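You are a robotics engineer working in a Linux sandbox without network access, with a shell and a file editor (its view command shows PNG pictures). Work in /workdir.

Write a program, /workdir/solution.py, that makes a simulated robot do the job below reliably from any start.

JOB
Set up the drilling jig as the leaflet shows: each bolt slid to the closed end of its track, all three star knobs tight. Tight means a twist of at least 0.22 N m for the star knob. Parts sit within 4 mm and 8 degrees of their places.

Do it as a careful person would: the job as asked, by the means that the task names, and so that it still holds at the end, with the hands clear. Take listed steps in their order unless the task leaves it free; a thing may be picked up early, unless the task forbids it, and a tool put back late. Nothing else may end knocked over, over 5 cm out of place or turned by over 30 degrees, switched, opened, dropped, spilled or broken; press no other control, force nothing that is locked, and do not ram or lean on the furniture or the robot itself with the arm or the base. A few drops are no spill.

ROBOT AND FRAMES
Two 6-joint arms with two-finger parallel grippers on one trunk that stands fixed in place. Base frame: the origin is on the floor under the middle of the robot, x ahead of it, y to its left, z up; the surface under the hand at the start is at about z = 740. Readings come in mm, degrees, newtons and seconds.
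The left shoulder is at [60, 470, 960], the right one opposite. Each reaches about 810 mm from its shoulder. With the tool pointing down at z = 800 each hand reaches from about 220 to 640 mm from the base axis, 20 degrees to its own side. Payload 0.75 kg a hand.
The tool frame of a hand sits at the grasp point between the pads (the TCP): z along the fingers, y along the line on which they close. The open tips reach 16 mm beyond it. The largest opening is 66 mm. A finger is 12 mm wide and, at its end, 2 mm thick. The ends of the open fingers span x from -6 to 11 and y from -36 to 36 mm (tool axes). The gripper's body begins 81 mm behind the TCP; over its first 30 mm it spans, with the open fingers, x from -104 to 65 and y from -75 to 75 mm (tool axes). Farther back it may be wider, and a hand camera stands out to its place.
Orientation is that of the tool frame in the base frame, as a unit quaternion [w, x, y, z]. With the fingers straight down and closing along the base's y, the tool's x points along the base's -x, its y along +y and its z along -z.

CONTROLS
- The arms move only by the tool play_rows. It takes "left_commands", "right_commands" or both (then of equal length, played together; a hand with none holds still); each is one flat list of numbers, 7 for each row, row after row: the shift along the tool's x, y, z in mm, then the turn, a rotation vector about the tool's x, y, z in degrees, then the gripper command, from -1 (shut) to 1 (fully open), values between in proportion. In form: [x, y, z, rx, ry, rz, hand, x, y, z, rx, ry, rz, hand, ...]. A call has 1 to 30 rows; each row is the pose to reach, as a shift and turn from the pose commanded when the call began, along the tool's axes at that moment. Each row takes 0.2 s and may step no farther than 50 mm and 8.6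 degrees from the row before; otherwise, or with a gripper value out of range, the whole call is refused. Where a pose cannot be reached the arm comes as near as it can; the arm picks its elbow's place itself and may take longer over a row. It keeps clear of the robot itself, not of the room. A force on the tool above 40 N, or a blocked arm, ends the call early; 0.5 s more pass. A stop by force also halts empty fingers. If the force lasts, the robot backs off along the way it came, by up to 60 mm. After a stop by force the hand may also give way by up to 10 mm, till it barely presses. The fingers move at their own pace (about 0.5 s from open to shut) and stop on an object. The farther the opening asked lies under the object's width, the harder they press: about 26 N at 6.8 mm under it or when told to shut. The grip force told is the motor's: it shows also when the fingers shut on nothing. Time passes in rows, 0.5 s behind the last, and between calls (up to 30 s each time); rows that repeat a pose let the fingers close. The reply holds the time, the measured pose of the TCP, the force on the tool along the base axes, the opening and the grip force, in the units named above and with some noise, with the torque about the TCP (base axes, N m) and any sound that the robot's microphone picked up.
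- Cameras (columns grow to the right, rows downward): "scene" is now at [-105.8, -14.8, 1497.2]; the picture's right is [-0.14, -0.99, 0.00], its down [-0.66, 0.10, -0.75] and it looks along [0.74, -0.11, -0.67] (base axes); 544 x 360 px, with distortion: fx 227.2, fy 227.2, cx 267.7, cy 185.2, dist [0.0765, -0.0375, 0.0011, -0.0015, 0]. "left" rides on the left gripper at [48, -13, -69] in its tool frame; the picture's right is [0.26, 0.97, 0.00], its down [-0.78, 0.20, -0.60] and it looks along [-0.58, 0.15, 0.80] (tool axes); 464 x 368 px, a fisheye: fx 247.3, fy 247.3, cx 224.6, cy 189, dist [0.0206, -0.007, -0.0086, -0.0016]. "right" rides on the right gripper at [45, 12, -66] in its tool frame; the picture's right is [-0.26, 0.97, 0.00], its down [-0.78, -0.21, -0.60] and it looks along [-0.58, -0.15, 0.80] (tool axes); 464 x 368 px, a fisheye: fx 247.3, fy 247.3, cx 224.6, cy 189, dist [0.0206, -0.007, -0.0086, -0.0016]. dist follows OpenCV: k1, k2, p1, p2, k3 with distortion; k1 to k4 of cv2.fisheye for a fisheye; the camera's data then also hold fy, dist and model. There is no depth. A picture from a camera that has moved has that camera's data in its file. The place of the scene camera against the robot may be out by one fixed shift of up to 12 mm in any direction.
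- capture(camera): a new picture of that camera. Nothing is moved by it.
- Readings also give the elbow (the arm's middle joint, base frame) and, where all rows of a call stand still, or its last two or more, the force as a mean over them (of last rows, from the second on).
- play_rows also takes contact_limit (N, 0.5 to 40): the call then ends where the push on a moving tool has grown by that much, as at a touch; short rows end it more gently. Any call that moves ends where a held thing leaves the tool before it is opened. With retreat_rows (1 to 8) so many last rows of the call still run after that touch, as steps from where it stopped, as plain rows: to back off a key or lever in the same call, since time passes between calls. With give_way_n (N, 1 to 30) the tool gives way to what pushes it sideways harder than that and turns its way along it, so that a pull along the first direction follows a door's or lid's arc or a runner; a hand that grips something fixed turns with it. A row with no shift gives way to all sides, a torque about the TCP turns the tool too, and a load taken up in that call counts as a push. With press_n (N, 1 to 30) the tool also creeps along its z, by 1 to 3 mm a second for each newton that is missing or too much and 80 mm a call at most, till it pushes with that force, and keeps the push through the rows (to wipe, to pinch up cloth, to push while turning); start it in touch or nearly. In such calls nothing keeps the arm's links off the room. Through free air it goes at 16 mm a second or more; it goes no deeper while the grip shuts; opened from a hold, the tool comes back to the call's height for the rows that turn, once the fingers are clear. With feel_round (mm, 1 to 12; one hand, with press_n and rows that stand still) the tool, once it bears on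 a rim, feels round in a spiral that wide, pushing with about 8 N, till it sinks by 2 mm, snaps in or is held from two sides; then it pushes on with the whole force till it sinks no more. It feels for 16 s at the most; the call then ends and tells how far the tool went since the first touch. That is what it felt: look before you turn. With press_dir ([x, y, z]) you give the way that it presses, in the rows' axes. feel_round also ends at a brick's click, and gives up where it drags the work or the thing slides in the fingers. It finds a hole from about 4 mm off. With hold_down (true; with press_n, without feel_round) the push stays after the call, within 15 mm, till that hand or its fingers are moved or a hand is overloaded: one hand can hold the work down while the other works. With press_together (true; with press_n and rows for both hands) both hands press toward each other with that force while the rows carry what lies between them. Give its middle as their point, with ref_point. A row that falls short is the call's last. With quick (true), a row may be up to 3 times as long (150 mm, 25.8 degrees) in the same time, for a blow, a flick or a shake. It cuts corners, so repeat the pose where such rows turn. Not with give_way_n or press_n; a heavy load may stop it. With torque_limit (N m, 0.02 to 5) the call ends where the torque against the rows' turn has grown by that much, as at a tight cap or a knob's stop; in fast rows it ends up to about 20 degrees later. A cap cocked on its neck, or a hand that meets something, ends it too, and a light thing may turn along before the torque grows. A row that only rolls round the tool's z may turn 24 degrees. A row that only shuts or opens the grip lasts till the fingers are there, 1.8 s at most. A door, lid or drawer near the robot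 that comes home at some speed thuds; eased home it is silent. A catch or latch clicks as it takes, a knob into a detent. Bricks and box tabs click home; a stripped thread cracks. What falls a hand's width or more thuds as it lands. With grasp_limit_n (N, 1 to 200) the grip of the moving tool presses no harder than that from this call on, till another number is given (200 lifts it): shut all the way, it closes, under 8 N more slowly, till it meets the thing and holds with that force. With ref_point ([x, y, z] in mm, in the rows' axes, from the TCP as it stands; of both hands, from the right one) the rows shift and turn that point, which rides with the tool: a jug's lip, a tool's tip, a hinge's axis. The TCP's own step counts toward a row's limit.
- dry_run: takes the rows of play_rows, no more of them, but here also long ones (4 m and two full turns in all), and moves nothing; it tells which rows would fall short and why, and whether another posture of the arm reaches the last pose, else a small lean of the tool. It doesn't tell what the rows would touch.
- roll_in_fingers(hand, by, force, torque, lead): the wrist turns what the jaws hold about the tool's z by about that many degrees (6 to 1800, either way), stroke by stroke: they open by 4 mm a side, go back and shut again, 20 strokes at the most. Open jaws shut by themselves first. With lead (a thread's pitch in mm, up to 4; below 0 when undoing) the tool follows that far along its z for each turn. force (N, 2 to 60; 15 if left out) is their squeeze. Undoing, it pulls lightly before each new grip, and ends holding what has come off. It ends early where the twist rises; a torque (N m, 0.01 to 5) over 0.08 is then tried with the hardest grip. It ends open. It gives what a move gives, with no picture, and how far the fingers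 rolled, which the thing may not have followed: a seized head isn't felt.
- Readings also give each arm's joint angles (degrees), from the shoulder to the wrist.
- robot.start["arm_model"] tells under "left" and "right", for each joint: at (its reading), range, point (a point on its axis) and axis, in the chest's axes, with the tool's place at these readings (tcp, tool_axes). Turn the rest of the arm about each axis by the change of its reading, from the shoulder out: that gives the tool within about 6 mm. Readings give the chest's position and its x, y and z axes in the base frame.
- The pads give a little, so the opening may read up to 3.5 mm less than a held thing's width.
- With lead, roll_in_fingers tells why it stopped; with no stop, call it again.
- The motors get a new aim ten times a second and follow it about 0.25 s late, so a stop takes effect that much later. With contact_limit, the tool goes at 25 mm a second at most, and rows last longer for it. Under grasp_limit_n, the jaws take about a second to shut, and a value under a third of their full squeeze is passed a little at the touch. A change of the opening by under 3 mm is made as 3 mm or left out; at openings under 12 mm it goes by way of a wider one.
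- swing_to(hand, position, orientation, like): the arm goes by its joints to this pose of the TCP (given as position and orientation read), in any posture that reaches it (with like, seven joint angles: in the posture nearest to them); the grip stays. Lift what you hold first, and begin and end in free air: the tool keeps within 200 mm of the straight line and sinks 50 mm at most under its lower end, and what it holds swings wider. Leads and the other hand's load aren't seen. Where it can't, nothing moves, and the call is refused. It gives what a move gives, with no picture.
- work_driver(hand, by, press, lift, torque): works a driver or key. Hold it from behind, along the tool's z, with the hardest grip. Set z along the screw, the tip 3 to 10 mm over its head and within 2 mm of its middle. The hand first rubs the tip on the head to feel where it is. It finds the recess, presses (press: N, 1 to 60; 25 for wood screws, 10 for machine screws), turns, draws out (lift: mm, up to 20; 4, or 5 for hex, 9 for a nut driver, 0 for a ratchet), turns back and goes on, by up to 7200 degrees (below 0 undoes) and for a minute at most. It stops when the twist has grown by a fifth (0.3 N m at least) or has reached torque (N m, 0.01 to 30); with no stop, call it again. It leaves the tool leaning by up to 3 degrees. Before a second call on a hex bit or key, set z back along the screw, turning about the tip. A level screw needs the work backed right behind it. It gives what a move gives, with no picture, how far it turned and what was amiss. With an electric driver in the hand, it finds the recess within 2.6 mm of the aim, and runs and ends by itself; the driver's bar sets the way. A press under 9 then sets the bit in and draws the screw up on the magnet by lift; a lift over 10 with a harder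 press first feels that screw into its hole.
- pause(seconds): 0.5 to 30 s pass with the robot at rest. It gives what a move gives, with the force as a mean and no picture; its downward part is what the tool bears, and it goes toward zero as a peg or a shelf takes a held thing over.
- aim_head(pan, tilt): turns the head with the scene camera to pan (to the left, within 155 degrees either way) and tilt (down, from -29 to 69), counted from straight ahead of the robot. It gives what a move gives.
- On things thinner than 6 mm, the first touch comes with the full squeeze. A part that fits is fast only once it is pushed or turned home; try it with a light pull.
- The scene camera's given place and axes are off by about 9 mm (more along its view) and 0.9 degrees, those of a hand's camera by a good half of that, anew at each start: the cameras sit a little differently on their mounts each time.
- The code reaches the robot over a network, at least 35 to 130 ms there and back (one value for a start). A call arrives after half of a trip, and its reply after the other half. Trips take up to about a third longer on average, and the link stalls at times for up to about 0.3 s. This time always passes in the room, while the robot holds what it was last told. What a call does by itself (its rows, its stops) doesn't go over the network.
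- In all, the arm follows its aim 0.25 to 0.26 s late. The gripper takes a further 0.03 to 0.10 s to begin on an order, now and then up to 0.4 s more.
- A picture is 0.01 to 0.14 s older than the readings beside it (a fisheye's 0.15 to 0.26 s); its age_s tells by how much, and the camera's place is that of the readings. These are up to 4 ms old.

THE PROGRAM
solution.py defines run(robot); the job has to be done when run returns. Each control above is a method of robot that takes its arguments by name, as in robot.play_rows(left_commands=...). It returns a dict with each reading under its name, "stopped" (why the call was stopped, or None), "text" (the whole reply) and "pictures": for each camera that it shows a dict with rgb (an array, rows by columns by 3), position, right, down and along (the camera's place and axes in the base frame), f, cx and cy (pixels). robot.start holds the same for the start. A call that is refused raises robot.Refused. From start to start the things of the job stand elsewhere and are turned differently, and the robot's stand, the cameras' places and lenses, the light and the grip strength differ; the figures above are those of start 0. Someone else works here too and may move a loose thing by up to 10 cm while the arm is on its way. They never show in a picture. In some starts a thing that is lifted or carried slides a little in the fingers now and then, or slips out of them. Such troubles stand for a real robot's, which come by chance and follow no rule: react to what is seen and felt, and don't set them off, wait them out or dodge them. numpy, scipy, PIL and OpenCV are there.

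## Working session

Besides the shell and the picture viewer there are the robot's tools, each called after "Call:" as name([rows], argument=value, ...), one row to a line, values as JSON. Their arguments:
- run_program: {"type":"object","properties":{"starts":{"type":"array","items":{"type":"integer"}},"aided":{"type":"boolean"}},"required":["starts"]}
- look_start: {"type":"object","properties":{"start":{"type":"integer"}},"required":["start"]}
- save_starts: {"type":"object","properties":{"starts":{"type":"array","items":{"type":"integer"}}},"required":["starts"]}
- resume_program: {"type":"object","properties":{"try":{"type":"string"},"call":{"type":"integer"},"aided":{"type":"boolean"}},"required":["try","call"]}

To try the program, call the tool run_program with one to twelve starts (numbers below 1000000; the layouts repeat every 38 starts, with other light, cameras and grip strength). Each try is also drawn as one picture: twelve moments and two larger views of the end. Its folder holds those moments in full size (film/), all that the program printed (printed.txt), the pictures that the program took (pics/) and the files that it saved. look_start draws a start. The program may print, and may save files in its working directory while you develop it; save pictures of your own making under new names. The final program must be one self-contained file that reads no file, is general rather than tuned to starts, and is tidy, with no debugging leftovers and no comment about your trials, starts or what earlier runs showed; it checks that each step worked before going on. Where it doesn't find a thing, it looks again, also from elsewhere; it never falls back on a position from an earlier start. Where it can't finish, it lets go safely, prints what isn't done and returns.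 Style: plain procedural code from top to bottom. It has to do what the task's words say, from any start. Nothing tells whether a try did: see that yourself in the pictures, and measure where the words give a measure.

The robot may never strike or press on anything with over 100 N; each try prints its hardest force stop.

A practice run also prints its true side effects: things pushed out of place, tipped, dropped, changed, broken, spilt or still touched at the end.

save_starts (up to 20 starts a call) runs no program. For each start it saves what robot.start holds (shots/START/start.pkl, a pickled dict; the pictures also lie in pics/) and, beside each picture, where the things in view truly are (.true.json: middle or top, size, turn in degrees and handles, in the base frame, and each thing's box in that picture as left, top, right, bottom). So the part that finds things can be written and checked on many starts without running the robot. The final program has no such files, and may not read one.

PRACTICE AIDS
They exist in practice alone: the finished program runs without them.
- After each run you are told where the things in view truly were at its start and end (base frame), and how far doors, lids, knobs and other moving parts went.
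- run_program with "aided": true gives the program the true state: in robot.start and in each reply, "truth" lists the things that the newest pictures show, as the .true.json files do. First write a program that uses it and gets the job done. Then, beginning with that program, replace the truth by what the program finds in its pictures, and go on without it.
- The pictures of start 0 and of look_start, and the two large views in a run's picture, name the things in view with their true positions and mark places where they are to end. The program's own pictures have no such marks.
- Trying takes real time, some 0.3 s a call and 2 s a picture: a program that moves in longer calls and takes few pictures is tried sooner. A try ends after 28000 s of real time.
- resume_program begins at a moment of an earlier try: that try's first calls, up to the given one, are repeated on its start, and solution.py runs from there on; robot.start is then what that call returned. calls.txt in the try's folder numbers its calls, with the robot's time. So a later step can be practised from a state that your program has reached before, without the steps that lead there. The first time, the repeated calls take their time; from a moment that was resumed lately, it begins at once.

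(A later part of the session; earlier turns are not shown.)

```bash
cd /workdir && cat x9.py devtail.py x8.py t26.py build.py
```

```text
_print=print
def print(*a,**k): say('PRINT',*a)
rng=np.random.default_rng()
def trial_enter(cell, arm, step):
    stand, _, mouth = best_way(cell, arm, step)
    nose = spot(mouth) + 11 * step['toward']
    def at(depth, height=0, tip=0):
        return jig @ shift(*nose + depth * step['toward'] + height * UP) @ nudge([0,0,0,*tip*np.cross(step['toward'],UP)]) @ shift(*-nose) @ mouth @ arm['grip']
    def where(pose=None):
        off=offset(tool(arm) if pose is None else pose, at(0), point)
        return np.array([off[:3]@np.cross(along,UP), off[:3]@along, off[2]])
    hs=[0.7]+list(rng.permutation([-1.2,-0.3,0.7,0.7,1.5,2.4,3.2]))+[0.7,1.5,0,0.7]
    for k,height in enumerate(hs):
        if k%4==0: stand_up(cell, arm, stand)
        jig = cell['base']; point = spot(inv(mouth @ arm['grip']), *nose)
        if k%4==0: go(cell, arm, at(-5, height+16, -3))
        along = jig[:3, :3] @ step['toward']
        poise(arm, at(-5, height + 6, -3), point)
        jig = see_jig(cell, snap(arm))[step['on']]; before=cell['base']
        log=[where()]
        trim(arm, at(-2), point)
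        rate = offset(true_pose(arm['side'], arm['errors'], arm['q'] + wrist_turns(arm, point, [*5*along[:2],0])), tool(arm), point)[2]/5
        lower(arm, at(0), point, height - 5*rate)
        log.append(where())
        trim(arm, at(0), point, 2)
        log.append(where())
        wig=int(rng.integers(2)); wrist=int(rng.integers(2))
        side=np.cross(along,UP)[:2]
        def path(length):
            n=int(length/1.1)
            return [np.r_[along[:2]*length*(i+1)/n + wig*0.9*side*np.sin((i+1)/n*2*np.pi*round(n/4)), wig*2*np.sin((i+1)/n*np.pi*round(n/3))] for i in range(n)]
        swivel(arm, point, path(7.5))
        log.append(where())
        if wrist: swivel(arm, point, path(10))
        else:
            start=aimed(arm)
            drive(arm, joints_for(arm, np.array([shift(*along*d) @ start for d in np.linspace(0,10,10)[1:]])) + wrist_turns(arm, point, np.array(path(10)) - np.outer(np.linspace(0,10,10)[1:],np.r_[along[:2],0])), free=False, rest=1)
        log.append(where())
        view = snap(arm)
        jig = see_jig(cell, view)[step['on']]
        end=where(view['tool']); ok=end[1]>11 and abs(end[2])<3.5
        tb=true_of('track bolt',spot(view['tool']))
        say('TRIAL',json.dumps({'h':float(height),'ok':bool(ok),'log':np.round(log,1).tolist(),'end':end.round(1).tolist(),'pushed':round(float(norm(gap(before,cell['base'])[:2])),1),
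           'lean':round(float(180-tilt(tool(arm)))),'rate':round(float(rate),2),'head':round(float(heading(inv(jig)@tool(arm)))),'elbow':round(float(arm['q'][2])),'side':arm['side'],'step':step['name'],
           'wig':wig,'wrist':wrist,'tilt':tb and tb['tilt'],'yaw':tb and round(wrap(tb['yaw']-true_of('jig base',spot(jig))['yaw'],90)),'z':tb and tb['centre'][2]}))
        if ok and k>=7:
            step['part'] = arm['load']
            let_go(arm, 24, 'fitted')
            step['part']['pose'] = cell['base'] @ shift(*end[1] * step['toward']) @ mouth
            return
        back=6+where(aimed(arm))[1]
        if wrist: swivel(arm, point, [np.r_[-along[:2]*d,0] for d in np.linspace(0,back,7)[1:]])
        else: ease(arm, -back * along, step=4)
    raise Trouble('no entry')
def work(cell,steps):
    cell['steps']=steps
    try:
        try: get_bearings(cell)
        except Trouble as t: say('TROUBLE',t); get_bearings(cell)
        take_stock(cell); arrange_base(cell,steps); checkpoint(cell,'%d'%DEV['n'])
        for k in (1,2):
            step=steps[k]; say('STEP',step['name'])
            arrange_base(cell,steps[k:])
            trial_enter(cell,fetch(cell,step),step)
            try: push_home(cell,step)
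            except Trouble as t: say('TROUBLE',t)
    except Exception: say('CRASH',traceback.format_exc())
    say('cpu',time.process_time()-DEV['t0'])
_run=run
def run(robot): _run(Logged(robot))


# ================= development hooks
import pickle, os, sys, time, json, traceback
np.set_printoptions(precision=1, suppress=True, linewidth=200)
DEV = {'n': 0, 'views': None, 'truth': {}, 'log': None, 't0': time.process_time(), 'clock': 0, 'cell': None}
def say(*a):
    with open('notes.txt', 'a') as f: f.write(' '.join(['[%d %.0fs]' % (DEV['n'], DEV['clock'])] + [str(round(float(x), 2) if isinstance(x, (float, np.floating)) else x) for x in a]) + '\n')
class Logged:
    def __init__(s, robot):
        s.r = robot; s.start = robot.start; s.Refused = robot.Refused
        DEV['log'] = open('log.pkl', 'wb'); DEV['views'] = open('views.pkl', 'wb'); DEV['last'] = robot.start
        DEV['truth'] = robot.start.get('truth')
    def __getattr__(s, name):
        def call(**k):
            DEV['n'] += 1
            r = getattr(s.r, name)(**k)
            if r.get('truth') is not None and name == 'capture': DEV['truth'] = r['truth']
            DEV['clock'] = r.get('clock', DEV['clock'])
            pickle.dump((DEV['n'], name, k, {a: b for a, b in r.items() if a != 'pictures'}), DEV['log']); DEV['log'].flush()
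            if r.get('stopped') or r.get('heard'): say('  <%s>' % name, (r.get('stopped') or '').split(';')[0], r.get('heard') or '')
            return r
        return call
def keep_view(view, **more):
    v = {k: x for k, x in view.items() if k not in ('slopes', 'tone', 'free')}
    view['n'] = DEV['n']; v.update(more, n=DEV['n'], truth=DEV['truth'], tag=DEV.get('tag'))
    pickle.dump(v, DEV['views']); DEV['views'].flush()
    return view
_snap, _look_over = snap, look_over
def snap(arm): return keep_view(_snap(arm), side=arm['side'], mount=arm['mount'], width=arm['width'], errors=arm['errors'])
def look_over(cell): return keep_view(_look_over(cell), side='scene')
def strip(cell):
    robot = cell.pop('robot'); keep = {s: (cell[s].pop('robot'), cell[s].pop('reply')) for s in SIDES}
    steps = cell['steps']; cell['steps'] = [(t['part'], t['done']) for t in steps]
    data = pickle.dumps((DEV['n'], cell)); cell['steps'] = steps
    cell['robot'] = robot
    for s in SIDES: cell[s]['robot'], cell[s]['reply'] = keep[s]
    return data
def checkpoint(cell, name):
    open('ck_%s.pkl' % name, 'wb').write(strip(cell)); say('checkpoint', name, 'cpu %.0f' % (time.process_time() - DEV['t0']))
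def restore(robot, path):
    DEV['n'], cell = pickle.load(open('/workdir/runs/' + path, 'rb')); cell['robot'] = robot
    for side in SIDES: cell[side].update(robot=robot, reply=robot.start)
    steps = steps_of_leaflet()
    for t, (part, done) in zip(steps, cell['steps']): t.update(part=part, done=done)
    cell['steps'] = steps
    return cell
def overlay(view, kind, pose):
    with open('fits.pkl', 'ab') as f: pickle.dump((view['n'], kind, pose), f)
def spy(name, after=None, before=None):
    inner = globals()[name]
    def outer(*a, **k):
        memo = before(*a, **k) if before else None
        r = inner(*a, **k)
        if after: after(r, memo, *a, **k)
        return r
    globals()[name] = outer
def true_of(name, near):
    c = [t for t in DEV['truth'] or [] if t['name'] == name]
    return min(c, key=lambda t: norm(np.array(t['centre']) - near)) if c else None
NAMES = {'bolt': 'track bolt', 'knob': 'star knob', 'stop': 'fence stop', 'insert': 'backing insert', 'fence': 'jig fence'}
def _refine_spy(r, m, *a, **k): DEV['fit'] = r
spy('refine', _refine_spy)
def _b(r, m, cell, view): say(' base', gap(m, r), 'm', DEV['fit']['match']); overlay(view, 'base', r)
def _l(r, m, cell, view, part): say(' loose', part['kind'], r, centre(part), 'moved', gap(m, part['pose']), 'm', part['match'], 'tilt', tilt(part['pose'])); overlay(view, part['kind'], part['pose'])
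spy('see_loose', _l, lambda cell, view, part: part['pose'])
def _h(r, m, arm, view): say(' load', arm['load']['kind'], 'w', arm['width'], 'moved', gap(m, arm['grip']), 'm', DEV['fit']['match']); overlay(view, arm['load']['kind'], arm['load']['pose'])
spy('see_load', _h, lambda arm, view: arm['grip'])
def _t0(cell, move):
    t = move['part']['pose'] @ KINDS[move['part']['kind']]['twins'][move['twin']] @ KINDS[move['part']['kind']]['grips'][move['grip']]
    say('take', move['part']['kind'], move['arm']['side'], 'cost', move['cost'], 'grip', move['grip'], 'lean', 180 - tilt(t), 'to', None if move['stage'] is None else (spot(move['stage']), round(float(tilt(move['stage'])))))
spy('take', lambda r, m, cell, move: say(' took', r, 'w', move['arm']['width']), _t0)
spy('drag_base', lambda r, m, cell, t: say(' dragged to', spot(cell['base']), heading(cell['base'])), lambda cell, t: say('drag', spot(cell['base']), heading(cell['base']), '->', spot(t), heading(t)))
spy('better_place', lambda r, m, *a: say('place cost', r[1], 'staying', r[2]))
spy('gather', lambda r, m, cell, views: say('parts', ' '.join('%s %.2f' % (p['kind'][:2], p['match']) for p in cell['parts'])))
def rel_truth(cell):
    b=true_of('jig base',spot(cell['base']))
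    if not b: return
    for flip in (0,180):
        B=flat(*b['centre'][:2],b['yaw']+flip)
        if abs(wrap(heading(B)-heading(cell['base'])))<90: break
    say('   true',*['%s %s %d %d;'%(t['name'].split()[1],np.round(p).astype(int),round(wrap(t['yaw']-heading(B))),t['tilt']) for t in DEV['truth'] for p in [spot(inv(B),*t['centre'])] if t['name'] in NAMES.values() and abs(p[0])<170 and abs(p[1])<130])
def _d0(cell,step): checkpoint(cell,'%d'%DEV['n']); say('STEP',step['name'])
spy('do_step',lambda r,m,cell,step: rel_truth(cell),_d0)
def _f(r,m,cell,step): checkpoint(cell,'%d'%DEV['n'])
spy('fetch',_f)
_print=print
def print(*a,**k):
    _print(*a,**k)
    if not k: say('PRINT',*a)
_work=work
def work(cell,steps):
    cell['steps']=steps
    try: _work(cell,steps)
    except Exception: say('CRASH',traceback.format_exc())
    say('cpu',time.process_time()-DEV['t0'])
_run=run
def run(robot): _run(Logged(robot))
import glob,json,sys
for p in sorted(glob.glob('runs/%s_*/notes.txt'%sys.argv[1])):
    print(p.split('/')[1]); last=None
    for l in open(p):
        if 'TRIAL' in l:
            t=json.loads(l[l.index('{'):]); key=(t['step'])
            if key!=last: print('  ',t['step'],t['side'],'lean',t['lean'],'rate',t['rate'],'head',t['head'],'elbow',t['elbow']); last=key
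            L=t['log']
            print('   ',l[1:l.index(' ')],'OK' if t['ok'] else '--','g%dw%d'%(t['wig'],t['wrist']),'h',t['h'],' '.join('%.1f/%.1f'%(a[1],a[2]) for a in L[2:]),'=> %.1f %.0f %.1f'%tuple(t['end']),'p',t['pushed'],'t',t['tilt'],t['yaw'],t['z'])
        elif 'Trouble' in l or 'TROUBLE' in l or 'Error' in l: print('  ',l.strip()[:150])
import sys,glob
s=''.join(open(f).read() for f in sorted(glob.glob('/workdir/src/[a-z]_*.py')))
open('/workdir/lib.py','w').write(s)
if len(sys.argv)>1:
    if sys.argv[1]!='final': s+=''.join(open(f).read()+'\n' for f in ['/workdir/devtail.py']+sys.argv[1:])
    open('/workdir/solution.py','w').write(s); compile(s,'solution.py','exec')
```

```bash
cd /workdir && cat t22.py v.py w.py n.sh k.sh t23.py t32.py; python t22.py 030_start10 276 322 left; ./n.sh 030_start10 '^\[(2[7-9][0-9]|3[0-2][0-9]) ' 80 200
```

```text
from off import *
import sys
L=records(f'runs/{sys.argv[1]}/log.pkl'); a,b=int(sys.argv[2]),int(sys.argv[3]); s=sys.argv[4]
for n,name,k,r in L:
    if a<=n<=b and name!='capture':
        rows=np.reshape(k.get(s+'_commands',np.zeros(7)),(-1,7))
        print(n,name,len(rows),rows[-1],'->',r[s+'_position'],r[s+'_joint angles'],r[s+'_width'],r[s+'_ft_force'],r[s+'_ft_torque'],r['stopped'])
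from off import *
# v.py run n,n,n [scale half] : crops round the tool tip with fits
run=sys.argv[1]; ns=[int(x) for x in sys.argv[2].split(',')]
scale=float(sys.argv[3]) if len(sys.argv)>3 else 1; half=int(sys.argv[4]) if len(sys.argv)>4 else 0
nofit=len(sys.argv)>5 and sys.argv[5]=='n'; cols=int(sys.argv[6]) if len(sys.argv)>6 else 3
V={v['n']:v for v in views(run)}; F=records(f'runs/{run}/fits.pkl'); ims=[]
for n in ns:
    v=ready(V[n]); m=[] if nofit else [(BASE if k=='base' else KINDS[k],T) for a,k,T in F if a==n]
    ims.append(draw(v,m,scale,spot(v['tool'],0,0,30) if half else None,half))
save('tmp/a.png',tile(ims,min(cols,len(ims))))
from off import *
# w.py scale half fit cols run:n run:n ... : crops round the last fitted thing
scale=float(sys.argv[1]); half=int(sys.argv[2]); show=sys.argv[3]=='y'; cols=int(sys.argv[4]); ims=[]
for a in sys.argv[5:]:
    run,ns=a.split(':')
    V={v['n']:v for v in views(run)}; F=records(f'runs/{run}/fits.pkl')
    for n in map(int,ns.split(',')):
        v=ready(V[n]); f=[(k,T) for a,k,T in F if a==n]
        m=[(BASE if k=='base' else KINDS[k],T) for k,T in f]
        c=[spot(T,*KINDS[k]['middle']) for k,T in f if k!='base']
        ims.append(draw(v,m if show else [],scale,(c[-1] if c else spot(v['tool'],0,0,30)) if half else None,half))
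save('tmp/a.png',tile(ims,min(cols,len(ims))))
#!/bin/bash
# n.sh run from-pattern [lines]
awk -v p="$2" '$0~p{f=1} f' runs/$1/notes.txt | grep -v 'checkpoint\|^ *File\|^ *~\|^ *\^' | cut -c1-${4:-150} | sed -E 's/ +/ /g; s/\[ /[/g; s/ \]/]/g; s/\.([] ])/\1/g; s/^\[([0-9]+) [0-9]+s\]/\1/' | head -n ${3:-90}
#!/bin/bash
grep -v '^left_\|^right_\|^chest\|^head pan\|<play_rows> None\|true [bjt]\|checkpoint' runs/$1/notes.txt | sed -E 's/ +/ /g; s/\[ /[/g; s/ \]/]/g; s/\.([] ])/\1/g; s/ None$//' | tail -n ${2:-100} | cut -c1-170
from off import *
import sys
ims=[]
for a in sys.argv[1:]:
    run,n=a.split(':'); n=int(n)
    V={v['n']:v for v in views(run)}; F=records(f'runs/{run}/fits.pkl')
    v=ready(V[n]); im=cv2.resize(v['rgb'],None,fx=1.7,fy=1.7,interpolation=cv2.INTER_CUBIC)
    f=[(k,T) for a,k,T in F if a==n]
    for k,T in f:
        if k not in('base','fence'): continue
        scr=[p@inv(T2) for k2,T2 in f if k2!=k and k2!='base' for p in KINDS[k2]['solids']]
        at=showing(v,BASE if k=='base' else KINDS[k],T,scr)[0]
        uv=pixels(v,apply(T,at)); fr=sample(v['free'],uv[None])[0]>0.9
        for p in uv[fr]: cv2.circle(im,tuple(np.round((p+.5)*1.7-.5).astype(int)),1,(255,0,0) if k=='base' else (0,0,255),-1)
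    ims.append(im)
save('tmp/a.png',tile(ims,2))
from off import *
# when did things move, by the truth
run=sys.argv[1]; last={}
for v in views(run):
    for t in v['truth'] or []:
        c=np.array(t['centre']); L=last.setdefault(t['name'],[])
        if t['name'] in sys.argv[2:]: continue
        d=[norm(c-p) for p,_ in L]
        many=3 if t['name'] in('track bolt','star knob') else 1
        if L and min(d)>3 and (len(L)>=many or min(d)<25):
            k=int(np.argmin(d)); print(v['n'],t['name'],L[k][0],'(seen %d)'%L[k][1],'->',c,'tilt',t['tilt']); L[k]=(c,v['n'])
        elif not L or min(d)>3: L.append((c,v['n']))
        else: k=int(np.argmin(d)); L[k]=(L[k][0],v['n'])
277 play_rows 1 [ 0.   0.   0.   0.   0.   0.  -0.3] -> [491.9, 32.1, 786.6] [47.9, 55.7, 0.0, 54.1, -9.3, 55.6, -175.2] 24.5 [2.2, -2.7, 0.5] [0.14, 0.06, 0.04] None
278 play_rows 7 [ 18.  -14.7 -51.8   3.1   1.3  -4.8  -0.3] -> [491.3, 29.7, 825.3] [49.1, 53.7, 0.0, 50.7, -12.4, 62.1, -169.7] 24.5 [-1.1, 0.8, -4.0] [-0.07, -0.06, -0.09] None
279 play_rows 30 [-167.2 -169.1 -178.3    6.9   -7.8 -109.6   -0.3] -> [432.8, 273.1, 984.7] [30.2, 7.2, 0.0, 96.1, -5.5, 67.4, -81.7] 24.5 [8.2, -4.8, 1.2] [0.09, 0.05, -0.09] None
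280 play_rows 28 [  49.9 -241.1  -15.2    9.     1.6 -116.9   -0.3] -> [231.5, 413.3, 964.1] [15.2, -36.4, 0.0, 140.7, 3.0, 70.1, 17.2] 24.5 [5.2, -2.5, 1.3] [0.04, -0.1, -0.1] None
281 play_rows 1 [0. 0. 0. 0. 0. 0. 0.] -> [230.6, 413.6, 963.3] [15.1, -36.4, 0.0, 140.9, 3.1, 70.1, 17.2] 24.5 [3.5, -0.7, 0.6] [0.05, -0.05, -0.08] None
282 play_rows 1 [0. 0. 0. 0. 0. 0. 0.] -> [230.4, 413.7, 963.1] [15.1, -36.4, 0.0, 140.9, 3.1, 70.1, 17.2] 24.5 [3.6, -1.3, -0.1] [0.05, -0.04, -0.09] None
284 play_rows 9 [-3.9 18.2  3.  -1.2  3.1  0.6 -0.3] -> [227.9, 431.9, 957.4] [9.3, -34.3, 0.0, 140.7, 3.2, 72.5, 11.6] 24.5 [-4.5, -0.7, -3.0] [0.11, 0.09, 0.03] None
285 play_rows 1 [0. 0. 0. 0. 0. 0. 0.] -> [229.2, 431.8, 958.4] [9.2, -34.3, 0.0, 140.5, 3.2, 72.5, 11.6] 24.5 [-3.6, -1.6, -1.5] [0.03, 0.05, 0.04] None
286 play_rows 1 [0. 0. 0. 0. 0. 0. 0.] -> [229.5, 431.8, 958.6] [9.2, -34.3, 0.0, 140.4, 3.2, 72.5, 11.6] 24.5 [-2.7, -1.8, -1.3] [0.05, 0.09, 0.06] None
288 play_rows 9 [-5.6 19.  -0.6 -1.7  0.6  0.5 -0.3] -> [232.8, 450.2, 957.3] [4.4, -33.1, 0.0, 140.0, 2.0, 73.0, 6.6] 24.5 [-6.0, -1.9, -2.3] [-0.04, 0.12, 0.13] None
289 play_rows 1 [0. 0. 0. 0. 0. 0. 0.] -> [233.9, 450.8, 957.9] [4.2, -33.1, 0.0, 139.8, 2.0, 72.9, 6.4] 24.5 [-4.3, -1.4, -1.4] [-0.01, 0.08, 0.12] None
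291 play_rows 9 [-6.1 20.1  0.1 -1.9  0.2  0.5 -0.3] -> [237.8, 471.3, 955.9] [-0.4, -31.8, 0.0, 139.4, 0.0, 72.6, 1.7] 24.5 [-5.7, -1.1, -2.4] [-0.04, 0.13, 0.1] None
292 play_rows 1 [0. 0. 0. 0. 0. 0. 0.] -> [238.9, 471.7, 956.9] [-0.4, -31.8, 0.0, 139.2, 0.0, 72.6, 1.7] 24.5 [-3.7, -1.1, -1.6] [-0.03, 0.08, 0.09] None
293 play_rows 1 [0. 0. 0. 0. 0. 0. 0.] -> [239.3, 471.8, 957.2] [-0.4, -31.8, 0.0, 139.1, 0.0, 72.5, 1.7] 24.5 [-2.5, -1.3, -1.0] [-0.02, 0.05, 0.08] None
295 play_rows 1 [0. 0. 0. 0. 0. 0. 0.] -> [239.3, 471.4, 957.2] [-0.4, -31.8, 0.0, 139.1, 0.0, 72.5, 1.7] 24.5 [-2.1, 0.0, -0.9] [0.0, 0.06, 0.05] None
296 play_rows 1 [0. 0. 0. 0. 0. 0. 0.] -> [239.4, 471.4, 957.3] [-0.4, -31.8, 0.0, 139.1, 0.0, 72.5, 1.7] 24.5 [-2.3, -0.3, -1.1] [-0.02, 0.07, 0.07] None
297 play_rows 1 [0. 0. 0. 0. 0. 0. 0.] -> [239.4, 471.4, 957.3] [-0.4, -31.8, 0.0, 139.1, 0.0, 72.5, 1.7] 24.5 [-2.8, -0.9, -0.7] [-0.04, 0.07, 0.09] None
298 play_rows 1 [0. 0. 0. 0. 0. 0. 0.] -> [239.5, 471.5, 957.4] [-0.4, -31.8, 0.0, 139.1, 0.0, 72.5, 1.6] 24.5 [-2.2, -1.0, -0.3] [-0.05, 0.06, 0.08] None
299 play_rows 1 [0. 0. 0. 0. 0. 0. 0.] -> [239.6, 471.5, 957.5] [-0.5, -31.8, 0.0, 139.1, 0.0, 72.5, 1.6] 24.5 [-1.5, -0.3, -0.7] [-0.03, 0.07, 0.07] None
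300 play_rows 1 [0. 0. 0. 0. 0. 0. 0.] -> [239.8, 471.5, 957.6] [-0.5, -31.8, 0.0, 139.0, 0.0, 72.5, 1.6] 24.5 [-1.9, -0.6, 0.1] [-0.03, 0.06, 0.05] None
301 play_rows 1 [0. 0. 0. 0. 0. 0. 0.] -> [239.8, 471.5, 957.6] [-0.5, -31.8, 0.0, 139.0, -0.1, 72.5, 1.6] 24.5 [-2.2, -0.3, 0.0] [-0.02, 0.07, 0.06] None
302 play_rows 1 [0. 0. 0. 0. 0. 0. 0.] -> [240.0, 471.8, 957.8] [-0.5, -31.8, 0.0, 139.0, -0.1, 72.5, 1.6] 24.5 [-0.5, -1.1, -0.6] [0.0, 0.04, 0.1] None
304 play_rows 1 [0. 0. 0. 0. 0. 0. 0.] -> [240.1, 471.8, 957.8] [-0.5, -31.7, 0.0, 139.0, -0.1, 72.5, 1.6] 24.5 [-1.5, -0.4, -0.4] [-0.01, 0.01, 0.06] None
305 play_rows 1 [0. 0. 0. 0. 0. 0. 0.] -> [240.1, 471.8, 957.8] [-0.5, -31.7, 0.0, 139.0, -0.1, 72.5, 1.6] 24.5 [-1.6, -0.4, -0.4] [-0.01, 0.04, 0.06] None
306 play_rows 1 [0. 0. 0. 0. 0. 0. 0.] -> [240.1, 471.8, 957.9] [-0.5, -31.7, 0.0, 139.0, -0.1, 72.5, 1.6] 24.5 [-1.1, -0.5, 0.1] [-0.04, 0.06, 0.08] None
307 play_rows 1 [0. 0. 0. 0. 0. 0. 0.] -> [240.2, 471.8, 957.9] [-0.5, -31.7, 0.0, 139.0, -0.1, 72.5, 1.6] 24.5 [-1.5, -0.2, 0.3] [0.0, 0.04, 0.05] None
308 play_rows 8 [-10.6   1.5   0.5  -1.4   0.6   2.8  -0.3] -> [249.4, 473.0, 955.4] [0.8, -28.6, 0.0, 137.4, -1.7, 72.2, 0.6] 24.5 [-4.9, 0.3, -2.3] [-0.02, 0.08, 0.06] None
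309 play_rows 1 [0. 0. 0. 0. 0. 0. 0.] -> [250.1, 473.1, 956.0] [0.8, -28.5, 0.0, 137.3, -1.7, 72.2, 0.6] 24.5 [-4.6, -0.5, -1.9] [-0.05, 0.11, 0.05] None
311 play_rows 7 [-6.3  7.6  1.4  0.4  0.4 -0.9 -0.3] -> [256.0, 479.2, 954.3] [-1.7, -26.9, 0.0, 136.4, -1.0, 71.6, -1.2] 24.5 [-4.3, -2.1, -2.2] [0.07, 0.11, 0.07] None
312 play_rows 1 [0. 0. 0. 0. 0. 0. 0.] -> [256.8, 479.4, 955.0] [-1.7, -26.8, 0.0, 136.2, -1.0, 71.6, -1.2] 24.5 [-2.7, -1.6, -1.2] [0.0, 0.07, 0.03] None
313 play_rows 1 [0. 0. 0. 0. 0. 0. 0.] -> [257.1, 479.5, 955.2] [-1.7, -26.8, 0.0, 136.2, -1.0, 71.6, -1.2] 24.5 [-3.6, -1.4, -1.6] [0.0, 0.11, 0.07] None
315 play_rows 7 [-11.   -8.1   0.8  -0.1   1.    0.6  -0.3] -> [267.3, 471.7, 953.7] [0.5, -23.8, 0.0, 134.3, -1.0, 71.5, 0.5] 24.5 [-5.8, -2.8, -2.1] [-0.04, 0.12, 0.11] None
316 play_rows 1 [0. 0. 0. 0. 0. 0. 0.] -> [267.9, 471.8, 954.1] [0.4, -23.8, 0.0, 134.3, -1.0, 71.5, 0.5] 24.5 [-5.0, -1.0, -2.3] [-0.03, 0.11, 0.11] None
318 play_rows 7 [-4.7  5.9  1.7  0.   1.3 -0.1 -0.3] -> [270.9, 477.7, 952.0] [-1.1, -21.8, 0.0, 133.2, -1.1, 72.0, -1.0] 24.5 [-5.1, -1.4, -1.7] [-0.01, 0.12, 0.14] None
319 play_rows 1 [0. 0. 0. 0. 0. 0. 0.] -> [272.1, 477.9, 952.4] [-1.1, -21.8, 0.0, 133.1, -1.2, 72.0, -1.0] 24.5 [-5.1, -1.6, -1.9] [-0.04, 0.05, 0.1] None
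321 play_rows 1 [0. 0. 0. 0. 0. 0. 0.] -> [272.6, 478.3, 952.7] [-1.1, -21.7, 0.0, 132.9, -1.2, 72.0, -1.0] 24.5 [-4.1, -1.8, -0.5] [-0.03, 0.04, 0.13] None
322 play_rows 19 [-280.8 -122.3  175.2   -3.1    0.4   36.4   -0.2] -> [544.7, 364.2, 765.4] [13.7, 45.9, 0.0, 76.8, -4.1, 61.3, -20.2] 28.5 [-12.1, 3.6, 9.3] [-0.13, 0.04, 0.12] None
34 scene twice [-0.5 -0.1 -0.6 -0 0 -0]
46 parts fe 0.58 kn 0.72 kn 0.66 kn 0.42 bo 0.51 bo 0.41 bo 0.37
59 parts fe 0.58 kn 0.72 kn 0.66 kn 0.42 bo 0.51 bo 0.41 bo 0.37 st 0.75 in 0.56
59 place cost 7.8 staying 20.76
59 drag [509.3 -32.9 740] 179.92 -> [364 -32.9 740] 179.92
61 base [-0 0.7 -0.3 -0.1 -0.4 0.1] 0.72
74 base [2 -1.4 -1 -0.1 0.3 0.3] 0.81
74 dragged to [371 -35.3 740] 179.58
74 place cost 6.63 staying 5.37
74 STEP the first bolt
74 place cost 7.2 staying 6.59
74 take bolt left cost 3.18 grip 44 lean 11.44 to None
78 loose bolt True [514.9 275.9 771.1] moved [4.1 -2.8 1.7 -0.3 -0.8 -3.4] m 0.8 tilt 0.1
82 took True w 6.2
85 load bolt w 6.2 moved [0.3 -0.1 0.2 -0 -0.1 0.6] m 0.62
85 base [-6.2 4 0.3 -0.5 0.9 0] 0.8
94 base [-0.2 0.7 0.4 -0.5 0.8 -0] 0.74
94 stood [0.2 -0.5 0.5 0.3 0.6 -4.5] 0.55 w 6.2
99 base [1.1 -2.2 -0.5 -0.4 1 0] 0.8
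113 base [-1.6 2.7 -0.3 -0.5 0.9 -1.4] 0.81
113 TRIAL {"h": 0.7, "ok": false, "log": [[-2.6, -4.0, 4.0], [-0.5, -1.7, -0.6], [0.2, 0.7, -0.3], [-1.9, 5.2, 1.5], [-3.6, 11.8, 0.7]], "end": [-0.4, 6.1, 0.6], "pushed": 3.1, "lean": 12, "rat
119 base [0.1 0.5 0.2 -0.4 0.9 -0] 0.8
132 base [-0.1 5.5 -0.4 -0.5 0.9 -2.5] 0.82
132 TRIAL {"h": 0.7, "ok": false, "log": [[0.6, -7.2, 0.9], [-2.1, -0.4, 0.1], [-1.6, 0.3, 2.5], [-3.5, 4.3, 4.0], [-5.5, 10.9, 5.9]], "end": [-2.1, 0.8, 6.4], "pushed": 5.5, "lean": 14, "rate"
137 base [-0.3 0.4 -0.1 -0.5 1 -0] 0.82
149 base [-0.8 4.1 0 -0.5 0.9 -1.8] 0.83
149 TRIAL {"h": 2.4, "ok": false, "log": [[0.1, -5.6, 5.4], [1.1, -0.3, 0.8], [-1.6, 0.5, 2.1], [-4.0, 2.4, 3.0], [-7.8, 8.1, 3.7]], "end": [-4.8, 0.2, 3.8], "pushed": 4.2, "lean": 12, "rate": 
153 base [0.3 -0.2 -0.2 -0.7 0.9 -0.1] 0.74
163 base [0 1.4 -0.1 -0.6 0.8 -0.6] 0.79
163 TRIAL {"h": -0.3, "ok": false, "log": [[-1.4, -5.7, 1.3], [0.4, -1.1, -0.2], [-1.0, -0.5, 1.6], [-4.6, 1.6, 2.2], [-7.5, 4.6, 2.8]], "end": [-7.3, 1.5, 2.9], "pushed": 1.4, "lean": 14, "rat
166 load bolt w 6.2 moved [-0.3 0 -0.2 -0.2 3.6 -1.1] m 0.59
166 base [8 -9.1 -12.6 -1 -0.8 0.5] 0.8
174 base [-9.6 0.1 1 -0.4 0.8 -0.3] 0.76
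174 stood [1.1 -0.8 0.4 -0.1 -1 -4.7] 0.45 w 6.2
180 base [1.5 8.9 -0.3 -0.5 0.9 -0] 0.83
195 base [0.2 -0.2 -0.1 -0.7 0.7 -0.1] 0.84
195 TRIAL {"h": -1.2, "ok": false, "log": [[-1.3, -14.2, 3.0], [-1.1, -1.1, -2.9], [1.2, -0.4, -3.1], [-2.4, 1.1, -0.9], [-7.5, 5.1, -0.2]], "end": [-8.2, 4.5, 0.0], "pushed": 0.3, "lean": 16, 
200 base [1 -0 -0.3 -0.6 0.7 0] 0.81
213 base [-1.3 0.5 0.1 -0.6 0.8 0.1] 0.83
213 TRIAL {"h": 0.7, "ok": false, "log": [[-1.2, -5.7, 3.4], [-2.1, -0.7, -1.1], [0.3, 0.2, -1.3], [-0.9, 4.5, -0.7], [-4.1, 5.1, -1.0]], "end": [-3.8, 4.1, -1.4], "pushed": 1.4, "lean": 14, "r
218 base [-0.2 -0.6 -0.6 -0.7 1 -0] 0.77
231 base [0.4 0.1 0.1 -0.8 0.7 -0] 0.78
231 TRIAL {"h": 1.5, "ok": true, "log": [[0.2, -5.8, 5.3], [-0.2, -2.6, -0.8], [-0.5, 0.5, -0.6], [0.5, 6.8, 1.9], [-2.1, 12.2, 1.1]], "end": [-3.3, 11.1, 0.5], "pushed": 0.4, "lean": 15, "rate
236 base [0 -0.2 -0.2 -0.7 0.8 -0] 0.76
245 base [0.1 0.6 0.2 -0.7 0.7 0.1] 0.76
245 TRIAL {"h": 3.2, "ok": false, "log": [[0.1, -5.1, 4.9], [1.2, -3.7, 1.3], [0.2, 0.1, 1.8], [1.7, 5.7, 3.2], [-1.8, 9.6, 5.2]], "end": [-2.7, 8.4, 5.2], "pushed": 0.6, "lean": 17, "rate": 0.
248 load bolt w 6.2 moved [-0 0 -0 0 -0 -0] m 0.23
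248 base [-2.7 2.4 1 -0.5 0.8 -0.1] 0.87
257 base [0.3 0.2 1 -0.5 0.8 0] 0.81
257 stood [-3.3 4 -0.7 0.4 1.1 -12] 0.14 w 5.9
267 base [3.6 -3.3 0.5 -0.6 0.4 -0.5] 0.74
276 base [-1.4 0.8 1.5 -0.5 0.2 0.4] 0.84
276 TRIAL {"h": 0.7, "ok": true, "log": [[-2.8, -2.9, 3.7], [4.2, 1.9, -0.8], [4.2, 2.3, 0.9], [-0.4, 6.9, 1.6], [-6.3, 14.0, -0.7]], "end": [-6.1, 13.7, -1.1], "pushed": 1.6, "lean": 18, "rate
278 push 1 1.82 36.05
283 base [4.4 -4.6 0.4 0.1 0.3 -0.1] 0.72
283 in track [-0 -168.9 -0 -0.1 -0 -0] 0.18
283 in track [-0 -168.9 -0 -0.1 -0 -0] 0.18
287 base [1.1 3.3 -0.8 -0 0.3 0.1] 0.89
287 in track [0 -169.7 0 0.1 0 -0] 0.13
287 in track [0 -169.7 0 0.1 0 -0] 0.13
290 base [1.3 -3 -1.1 -0 0.4 -0] 0.83
290 in track [-0 -162.8 -0 -0.5 -0 0] 0.24
294 base [-2.3 -0.4 0.5 0.2 0.3 -0.1] 0.71
303 base [-0.4 -0.1 0.6 0.1 0.2 -0] 0.73
310 base [-0.1 -0.2 0.4 0.2 0.4 -0.1] 0.74
310 in track [-0 2 -0 -0 -0 0] 0.0
310 in track [-0.1 -114.6 -0.1 -0.4 -0.1 -0] 0.18
314 base [2.4 2.8 -1.1 -0 0.4 0.2] 0.69
314 in track [-0 2.1 -0 -0.1 -0 0] 0.02
314 in track [-0 2.1 -0 -0.1 -0 0] 0.02
317 base [0 -0.7 -0.9 -0.2 0.3 0.1] 0.82
317 in track [-0 -4 -0 0 -0 -0] 0.0
317 in track [0 -166.6 0 0.1 0 -0] 0.16
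320 base [-0.5 1.3 -0.8 -0.5 0.4 0.1] 0.81
320 in track [0 2.2 0 -0.2 0 -0] 0.03
320 in track [0 -135.8 -0 -0.2 0 -0] 0.19
320 TROUBLE the first bolt is not in its track
320 STEP the second bolt
320 take bolt left cost 0.13 grip 28 lean 0.52 to None
323 loose bolt False [587.8 288.7 771.1] moved [0 0 0 -0 0 -0] m 0.51 tilt 0.52awk: warning: escape sequence `\[' treated as plain `['
```

```bash
cd /workdir && cat src/e_calibration.py src/f_survey.py
```

```text
# ---------------------------------------------------------------- calibration

ATTITUDES = np.array([turn('z', toward) @ turn('y', -lean) @ turn('z', roll - toward) @ DOWN
                      for lean in (0, 15, 30, 45) for toward in range(0, 360 if lean else 1, 30)
                      for roll in range(0, 360, 15)])


def find_mount(arm):
    """Find where the hand's camera sits from the outline of the fingers in its picture."""
    s = SIDES[arm['side']]
    usual = shift(48, -12.5 * s, -68.5)
    u, _, v = np.linalg.svd([[0.256 * s, -0.7765, -0.5765], [0.967, 0.2065 * s, 0.152 * s], [0, -0.596, 0.803]])
    usual[:3, :3] = u @ v
    view = dict(snap(arm), eye=np.eye(4))
    model = finger_shape(arm['width'], inv(usual))
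    fit = max((refine([view], model, shift(z=z), [3, 3, 7, 0.3, 0.3, 0.3], (30, 20, 15, 10, 6, 4, 3, 3), np.eye(4))
               for z in span(18, 6)), key=lambda fit: fit['match'])
    arm['mount'] = usual @ inv(fit['pose'])
    return fit['match']


def viewpoints(arm, point, distance, floor):
    """Tool poses above a floor that show the point between the finger tips, with their strain."""
    camera = spot(arm['mount'])
    seen = camera + distance * unit(np.array([12, 0, 16]) - camera)
    poses = ATTITUDES.copy()
    poses[:, :3, 3] = point - spot(ATTITUDES, *seen)
    cost = strain(arm, poses)
    lowest = apply(poses, gripper_points(FULL_WIDTH))[..., 2].min(1)
    good = np.isfinite(cost) & (lowest > floor)
    return poses[good], cost[good]


def look_over(cell):
    picture = cell['robot'].capture(camera='scene')['pictures']['scene']
    return develop(picture, given_place(picture))


def in_scene(view, model, middle, yaws):
    """Roughly where a large thing lies, in the scene camera's view."""
    poses = [flat(*middle[:2], yaw, middle[2]) for yaw in yaws]
    return search([view], model, poses, lattice(span(176, 8), span(256, 8), [0]), 6, [20, 20, 3, 0.5, 0.5, 8], 6,
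                  (4, 3, 2, 1.5))


def solve_errors(cell):
    """Joint offsets and shoulder shifts of both arms that best explain all sightings of the base."""
    sides = list(SIDES)

    def residuals(x):
        errors, place = x[:18].reshape(2, 9), x[18:]
        misses = [weight @ gap(true_pose(side, errors[sides.index(side)], q) @ seen, flat(*place))
                  for side, q, seen, weight in cell['sightings']]
        return np.r_[np.ravel(misses), (errors / np.repeat([2.5, 8], [6, 3])).ravel(), (place - cell['rough base']) / [25, 25, 3]]

    start = np.r_[np.ravel([cell[side]['errors'] for side in sides]), cell['rough base']]
    x = least_squares(residuals, start, loss='soft_l1', f_scale=2, max_nfev=30).x
    for side, errors in zip(sides, x[:18].reshape(2, 9)):
        cell[side]['errors'] = errors
    cell['base'] = flat(*x[-3:])


def sight_base(cell, arm, rough):
    """Look at the base and let the sighting correct the arm's model."""
    view = snap(arm)
    if rough:
        poses = [cell['base'] @ turn('z', flip + yaw) for flip in (0, 180) for yaw in span(9, 3)]
        fit = search([view], BASE, poses, lattice(span(84, 6), span(84, 6), span(30, 15)), 5,
                     [20, 20, 20, 5, 5, 5], 10, (20, 14, 10, 6, 4, 3, 2, 2))
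    else:
        poses = [cell['base'] @ turn('z', yaw) for yaw in span(4, 2)]
        fit = search([view], BASE, poses, lattice(span(21, 3), span(21, 3), span(12, 6)), 3,
                     [10, 10, 10, 3, 3, 3], 5, (14, 10, 6, 4, 3, 2, 2))
    if fit['match'] < 0.55:
        return False
    if gap(cell['base'], fit['pose'])[5] ** 2 > 90 ** 2:
        cell['rough base'][2] += 180
    doubt = inv(fit['information'] + 1e-3 * np.eye(6)) + np.diag(np.repeat([0.6, 0.2], 3) ** 2)
    cell['sightings'].append((arm['side'], view['q'], inv(view['tool']) @ fit['pose'], np.linalg.cholesky(inv(doubt)).T))
    solve_errors(cell)
    return True


def calibrate(cell, arm, count):
    """Sight the base from postures that differ as much as they can."""
    used = [q for side, q, *_ in cell['sightings'] if side == arm['side']]
    tried = list(used)
    for _ in range(count + 3):
        options = [viewpoints(arm, spot(cell['base'], z=BASE_TOP), distance, TABLE + 80) for distance in (175, 240)]
        poses, cost = (np.concatenate(column) for column in zip(*options))
        cost += 0.03 * np.maximum(apply(poses, gripper_points(FULL_WIDTH))[..., 0].max(1) - cell['base'][0, 3] - 60, 0)
        q = joints_for(arm, poses)
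        if used:
            cost -= np.min([norm((q - old) / [20, 25, 30, 50, 30, 150], axis=1) for old in tried], 0)
        else:
            cost += np.abs(q[:, [3, 5]]).sum(1) / 60 + sum(norm(q - old, axis=1) < 25 for old in tried)
        travel(arm, poses[cost.argmin()], TABLE + 130, rest=2)
        tried.append(arm['q'])
        if sight_base(cell, arm, len(used) < 2):
            used.append(arm['q'])
            count -= 1
            if not count:
                return
    raise Trouble('the base was not recognised')


# ---------------------------------------------------------------- what lies where

CELL, MAP_ORIGIN, MAP_SIZE = 2.0, np.array([100.0, -760.0]), (420, 760)
COUNTS = {'insert': 1, 'bolt': 3, 'fence': 1, 'knob': 3, 'stop': 1}
GRAIN = {'insert': 4.0, 'bolt': 2.0, 'fence': 4.0, 'knob': 3.0, 'stop': 3.5}
CONVINCING = {'insert': 0.36, 'bolt': 0.2, 'fence': 0.36, 'knob': 0.32, 'stop': 0.4}


def cells(points):
    return np.clip(np.round((points[..., :2] - MAP_ORIGIN) / CELL), 0, np.subtract(MAP_SIZE, 1)).astype(np.int32)


def height_at(heights, points):
    index = cells(np.asarray(points))
    return heights[index[..., 0], index[..., 1]]


def footprint(points):
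    layer = np.zeros(MAP_SIZE, np.uint8)
    return cv2.fillConvexPoly(layer, cv2.convexHull(np.ascontiguousarray(cells(points)[:, ::-1])), 1) > 0


def widen(heights, radius):
    return cv2.dilate(heights, cv2.getStructuringElement(cv2.MORPH_ELLIPSE, (2 * int(radius / CELL) + 1,) * 2))


def height_map(cell, parts, with_base=True):
    """The height of the table, the fixtures, the base and some parts, seen from above."""
    heights = np.full(MAP_SIZE, TABLE, np.float32)
    if with_base:
        sunk = [(box(x - 6, x + 6, -100, TRACK_END, 0, 0), 0.5) for x in (-TRACK_X, TRACK_X)]
        sunk += [(box(-x, x, -y, y, 0, 0) + [*POCKET, 0], POCKET_DEPTH) for x, y in ((48, 19), (27, 27))]
        for outline, depth in [(BASE['bodies'][0], 0)] + sunk:
            heights[footprint(apply(cell['base'], outline))] = TABLE + BASE_TOP - depth
    things = [(FIXTURES[name], pose) for name, pose in cell['fixtures'].items()]
    for model, pose in things + [(KINDS[part['kind']], part['pose']) for part in parts]:
        for body in model['bodies']:
            points = apply(pose, body)
            heights = np.maximum(heights, footprint(points) * np.float32(points[:, 2].max()))
    return heights


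def others(cell, part=None):
    """The parts that lie about or are fitted, except one."""
    return [other for other in cell['parts'] if other is not part and other['state'] != 'held']


def fitted(cell, kind):
    return next((part for part in cell['parts'] if part['kind'] == kind and part['state'] == 'fitted'), None)


def screens_of(cell, but=None):
    """The solids of all parts but one, in the room's frame."""
    return [planes @ inv(part['pose']) for part in cell['parts'] if part is not but
            for planes in KINDS[part['kind']]['solids']]


def clearness(view, points, margin=10):
    """How well a view shows some points: 0 where they are hidden or outside it."""
    free = cv2.erode(view['free'], np.ones((2 * margin + 1,) * 2, np.uint8), borderValue=0)
    uv = np.clip(pixels(view, points), -1, 1000)
    return sample(free, uv[:, None])[:, 0] * (200 / norm(points - spot(view['eye']), axis=1)) ** 4


def corner_strength(view):
    du, dv = view['slopes']
    weight = cv2.erode(view['free'], np.ones((5, 5), np.uint8)) / ((du * du + dv * dv).sum(2) + 0.04 ** 2)
    a, b, c = (cv2.GaussianBlur(x.sum(2) * weight, (0, 0), 6) for x in (du * du, du * dv, dv * dv))
    return (a + c) / 2 - np.hypot((a - c) / 2, b)


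def redness(view):
    return cv2.GaussianBlur(np.maximum(view['tone'][..., 2] - 0.55, 0) * view['free'], (0, 0), 10)


def leads(cell, views, cue, count):
    """The places over the table where a cue is strongest."""
    points = lattice(np.arange(cell['edge'] + 25, 800, 5), span(580, 5), [TABLE + 20])
    points = points[height_at(height_map(cell, []), points) < TABLE + 60]
    weights = np.array([clearness(view, points) for view in views])
    values = np.array([sample(cue(view), pixels(view, points)[:, None])[:, 0] for view in views])
    strength = (weights * values).sum(0) / (weights.sum(0) + 0.15)
    found = []
    while len(found) < count and strength.max() > 0.02:
        found.append(points[strength.argmax()])
        strength[norm(points - found[-1], axis=1) < 28] = 0
    return found


def weigh(views, kind, pose, screens=()):
    """Fit a part from a rough pose; its match is taken view by view, as views never quite agree."""
    model, grain = KINDS[kind], GRAIN[kind] * (1.6 if len(views) == 1 else 1)
    prior = belief(pose, model['middle'], [8, 8, 3, 8, 8, 15])
    pose = refine(views, model, pose, prior, (3 * grain, 2 * grain, grain + 1, 3), screens=screens)['pose']
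    prior = belief(pose, model['middle'], [2] * 6)
    fits = [refine([view], model, pose, prior, (4, 3, 2), screens=screens) for view in views]
    return {'kind': kind, 'pose': pose, 'state': 'loose', 'match': np.mean([(fit['match'], fit['all round']) for fit in fits])}


def recognise(cell, views, kind, point, radius, but=None):
    """The best fit of a part of one kind that lies, in any way, within a radius of a point."""
    shown = [clearness(view, np.array([point]), 12)[0] + 1e-9 for view in views]
    views = [views[k] for k in np.argsort(shown)[::-1][:2] if shown[k] > 0.2 * max(shown)]
    ground = height_map(cell, [part for part in others(cell, but) if part['kind'] in ('fence', 'insert')])
    shifts = lattice(span(radius, GRAIN[kind]), span(radius, GRAIN[kind]), [0])
    shifts = shifts[norm(shifts, axis=1) <= radius * 1.15]
    shifts[:, 2] = height_at(ground, shifts + point) - height_at(ground, point)
    poses = shift(*point[:2], height_at(ground, point)) @ resting(kind, 5 if kind == 'fence' else 15)[0]
    guesses = sweep(views, KINDS[kind], poses, shifts, 0.75 * GRAIN[kind], 4)
    parts = [weigh(views, kind, pose) for _, pose in guesses]
    for part in parts:
        part['match'] *= any(clearness(view, centre(part)[None], 8)[0] > 0.05 for view in views)
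    return max(parts, key=lambda part: part['match'])


def missing(cell, kind):
    return COUNTS[kind] - sum(part['kind'] == kind for part in cell['parts'])


def taken(cell, point, margin):
    """Whether a point lies at a small part that is known already, or where a closer look showed nothing."""
    places = [centre(part) for part in others(cell) if part['kind'] != 'fence'] + cell['false leads']
    return any(norm((place - point)[:2]) < margin for place in places)


def explain(cell, views):
    """Fit the large things to some views; return copies of the views without those things' edges."""
    spread, reaches = [12, 12, 3, 1, 1, 4], (20, 14, 9, 6, 4, 3)
    for name, pose in cell['fixtures'].items():
        fit = refine(views, FIXTURES[name], pose, spread, reaches, screens=screens_of(cell))
        if fit['all round'] > 0.1:
            cell['fixtures'][name] = flat(*fit['pose'][:2, 3], heading(fit['pose']))
    things = [(FIXTURES[name], pose) for name, pose in cell['fixtures'].items()] + [(BASE, cell['base'])]
    for part in others(cell):
        if part['kind'] == 'fence':
            if part['state'] == 'loose':
                part['pose'] = refine(views, KINDS['fence'], part['pose'], spread, reaches)['pose']
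            things.append((KINDS['fence'], part['pose']))
    edges = [apply(pose, np.r_[model['at'], np.array(convex(model['bodies'][0], ANY, 4))[:, :3]]) for model, pose in things]
    sheet = apply(cell['fixtures']['leaflet'], FIXTURES['leaflet']['at'])
    plain = []
    for view in views:
        unknown = np.ones(view['free'].shape, np.uint8)
        for u, v in pixels(view, np.concatenate(edges)).round().astype(int):
            cv2.circle(unknown, (u, v), 4, 0, -1)
        cv2.fillPoly(unknown, [pixels(view, sheet).round().astype(np.int32)], 0)
        plain.append(dict(view, slopes=[slope * unknown[..., None] for slope in view['slopes']]))
    return plain


def gather(cell, views):
    """Add the missing small parts that some views show to the list of parts."""
    plain = explain(cell, views)
    tiles = lattice(np.arange(cell['edge'] + 60, 720, 70), span(560, 70), [TABLE])
    shown = np.max([clearness(view, tiles) for view in views], 0)
    tiles = [tiles[k] for k in np.argsort(tiles[:, 1]) if shown[k] > 0.2]
    corners = leads(cell, plain, corner_strength, 12)
    for kind, places, radius in (('fence', tiles, 44), ('stop', leads(cell, views, redness, 2), 21), ('knob', corners, 18),
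                                 ('bolt', corners, 22), ('insert', tiles, 44)):
        found = []
        for point in places:
            if sum(part['match'] > CONVINCING[kind] + 0.15 for part in found) >= missing(cell, kind):
                break
            if places is tiles or not taken(cell, point, 26):
                part = recognise(cell, plain if places is tiles else views, kind, point, radius)
                rivals = [other['match'] for other in found if norm(centre(other) - centre(part)) < 20]
                if part['match'] > max(rivals + [CONVINCING[kind]]) and not taken(cell, centre(part), 18):
                    found = [other for other in found if norm(centre(other) - centre(part)) >= 20] + [part]
        cell['parts'] += sorted(found, key=lambda part: -part['match'])[:missing(cell, kind)]


def table_edge(view):
    """How far ahead the table begins."""
    model = shape(line([0, -450, 0], [0, 450, 0], [1, 0, 0], BRIGHT, 80))
    steps = sweep([view], model, [flat(300, 0, yaw) for yaw in span(6, 1)], lattice(span(120, 3), [0], [0]), 5, 6)
    return max(pose[0, 3] for score, pose in steps if score >= 0.65 * steps[0][0])


def find_large_things(cell, view):
    """Find the boards, the leaflet, the fence and the table's edge in the scene camera's view."""
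    for name, middle in (('knob board', (500, 300)), ('fence board', (500, -300)), ('leaflet', (820, 0))):
        cell['fixtures'][name] = in_scene(view, FIXTURES[name], (*middle, TABLE), range(-130, -49, 5))['pose']
    cell['edge'] = table_edge(view)
    fit = in_scene(view, KINDS['fence'], (490, -250, TABLE + BOARD_TOP), range(0, 360, 6))
    if missing(cell, 'fence') and fit['match'] > CONVINCING['fence']:
        cell['parts'].append({'kind': 'fence', 'pose': fit['pose'], 'state': 'loose', 'match': fit['match']})
```

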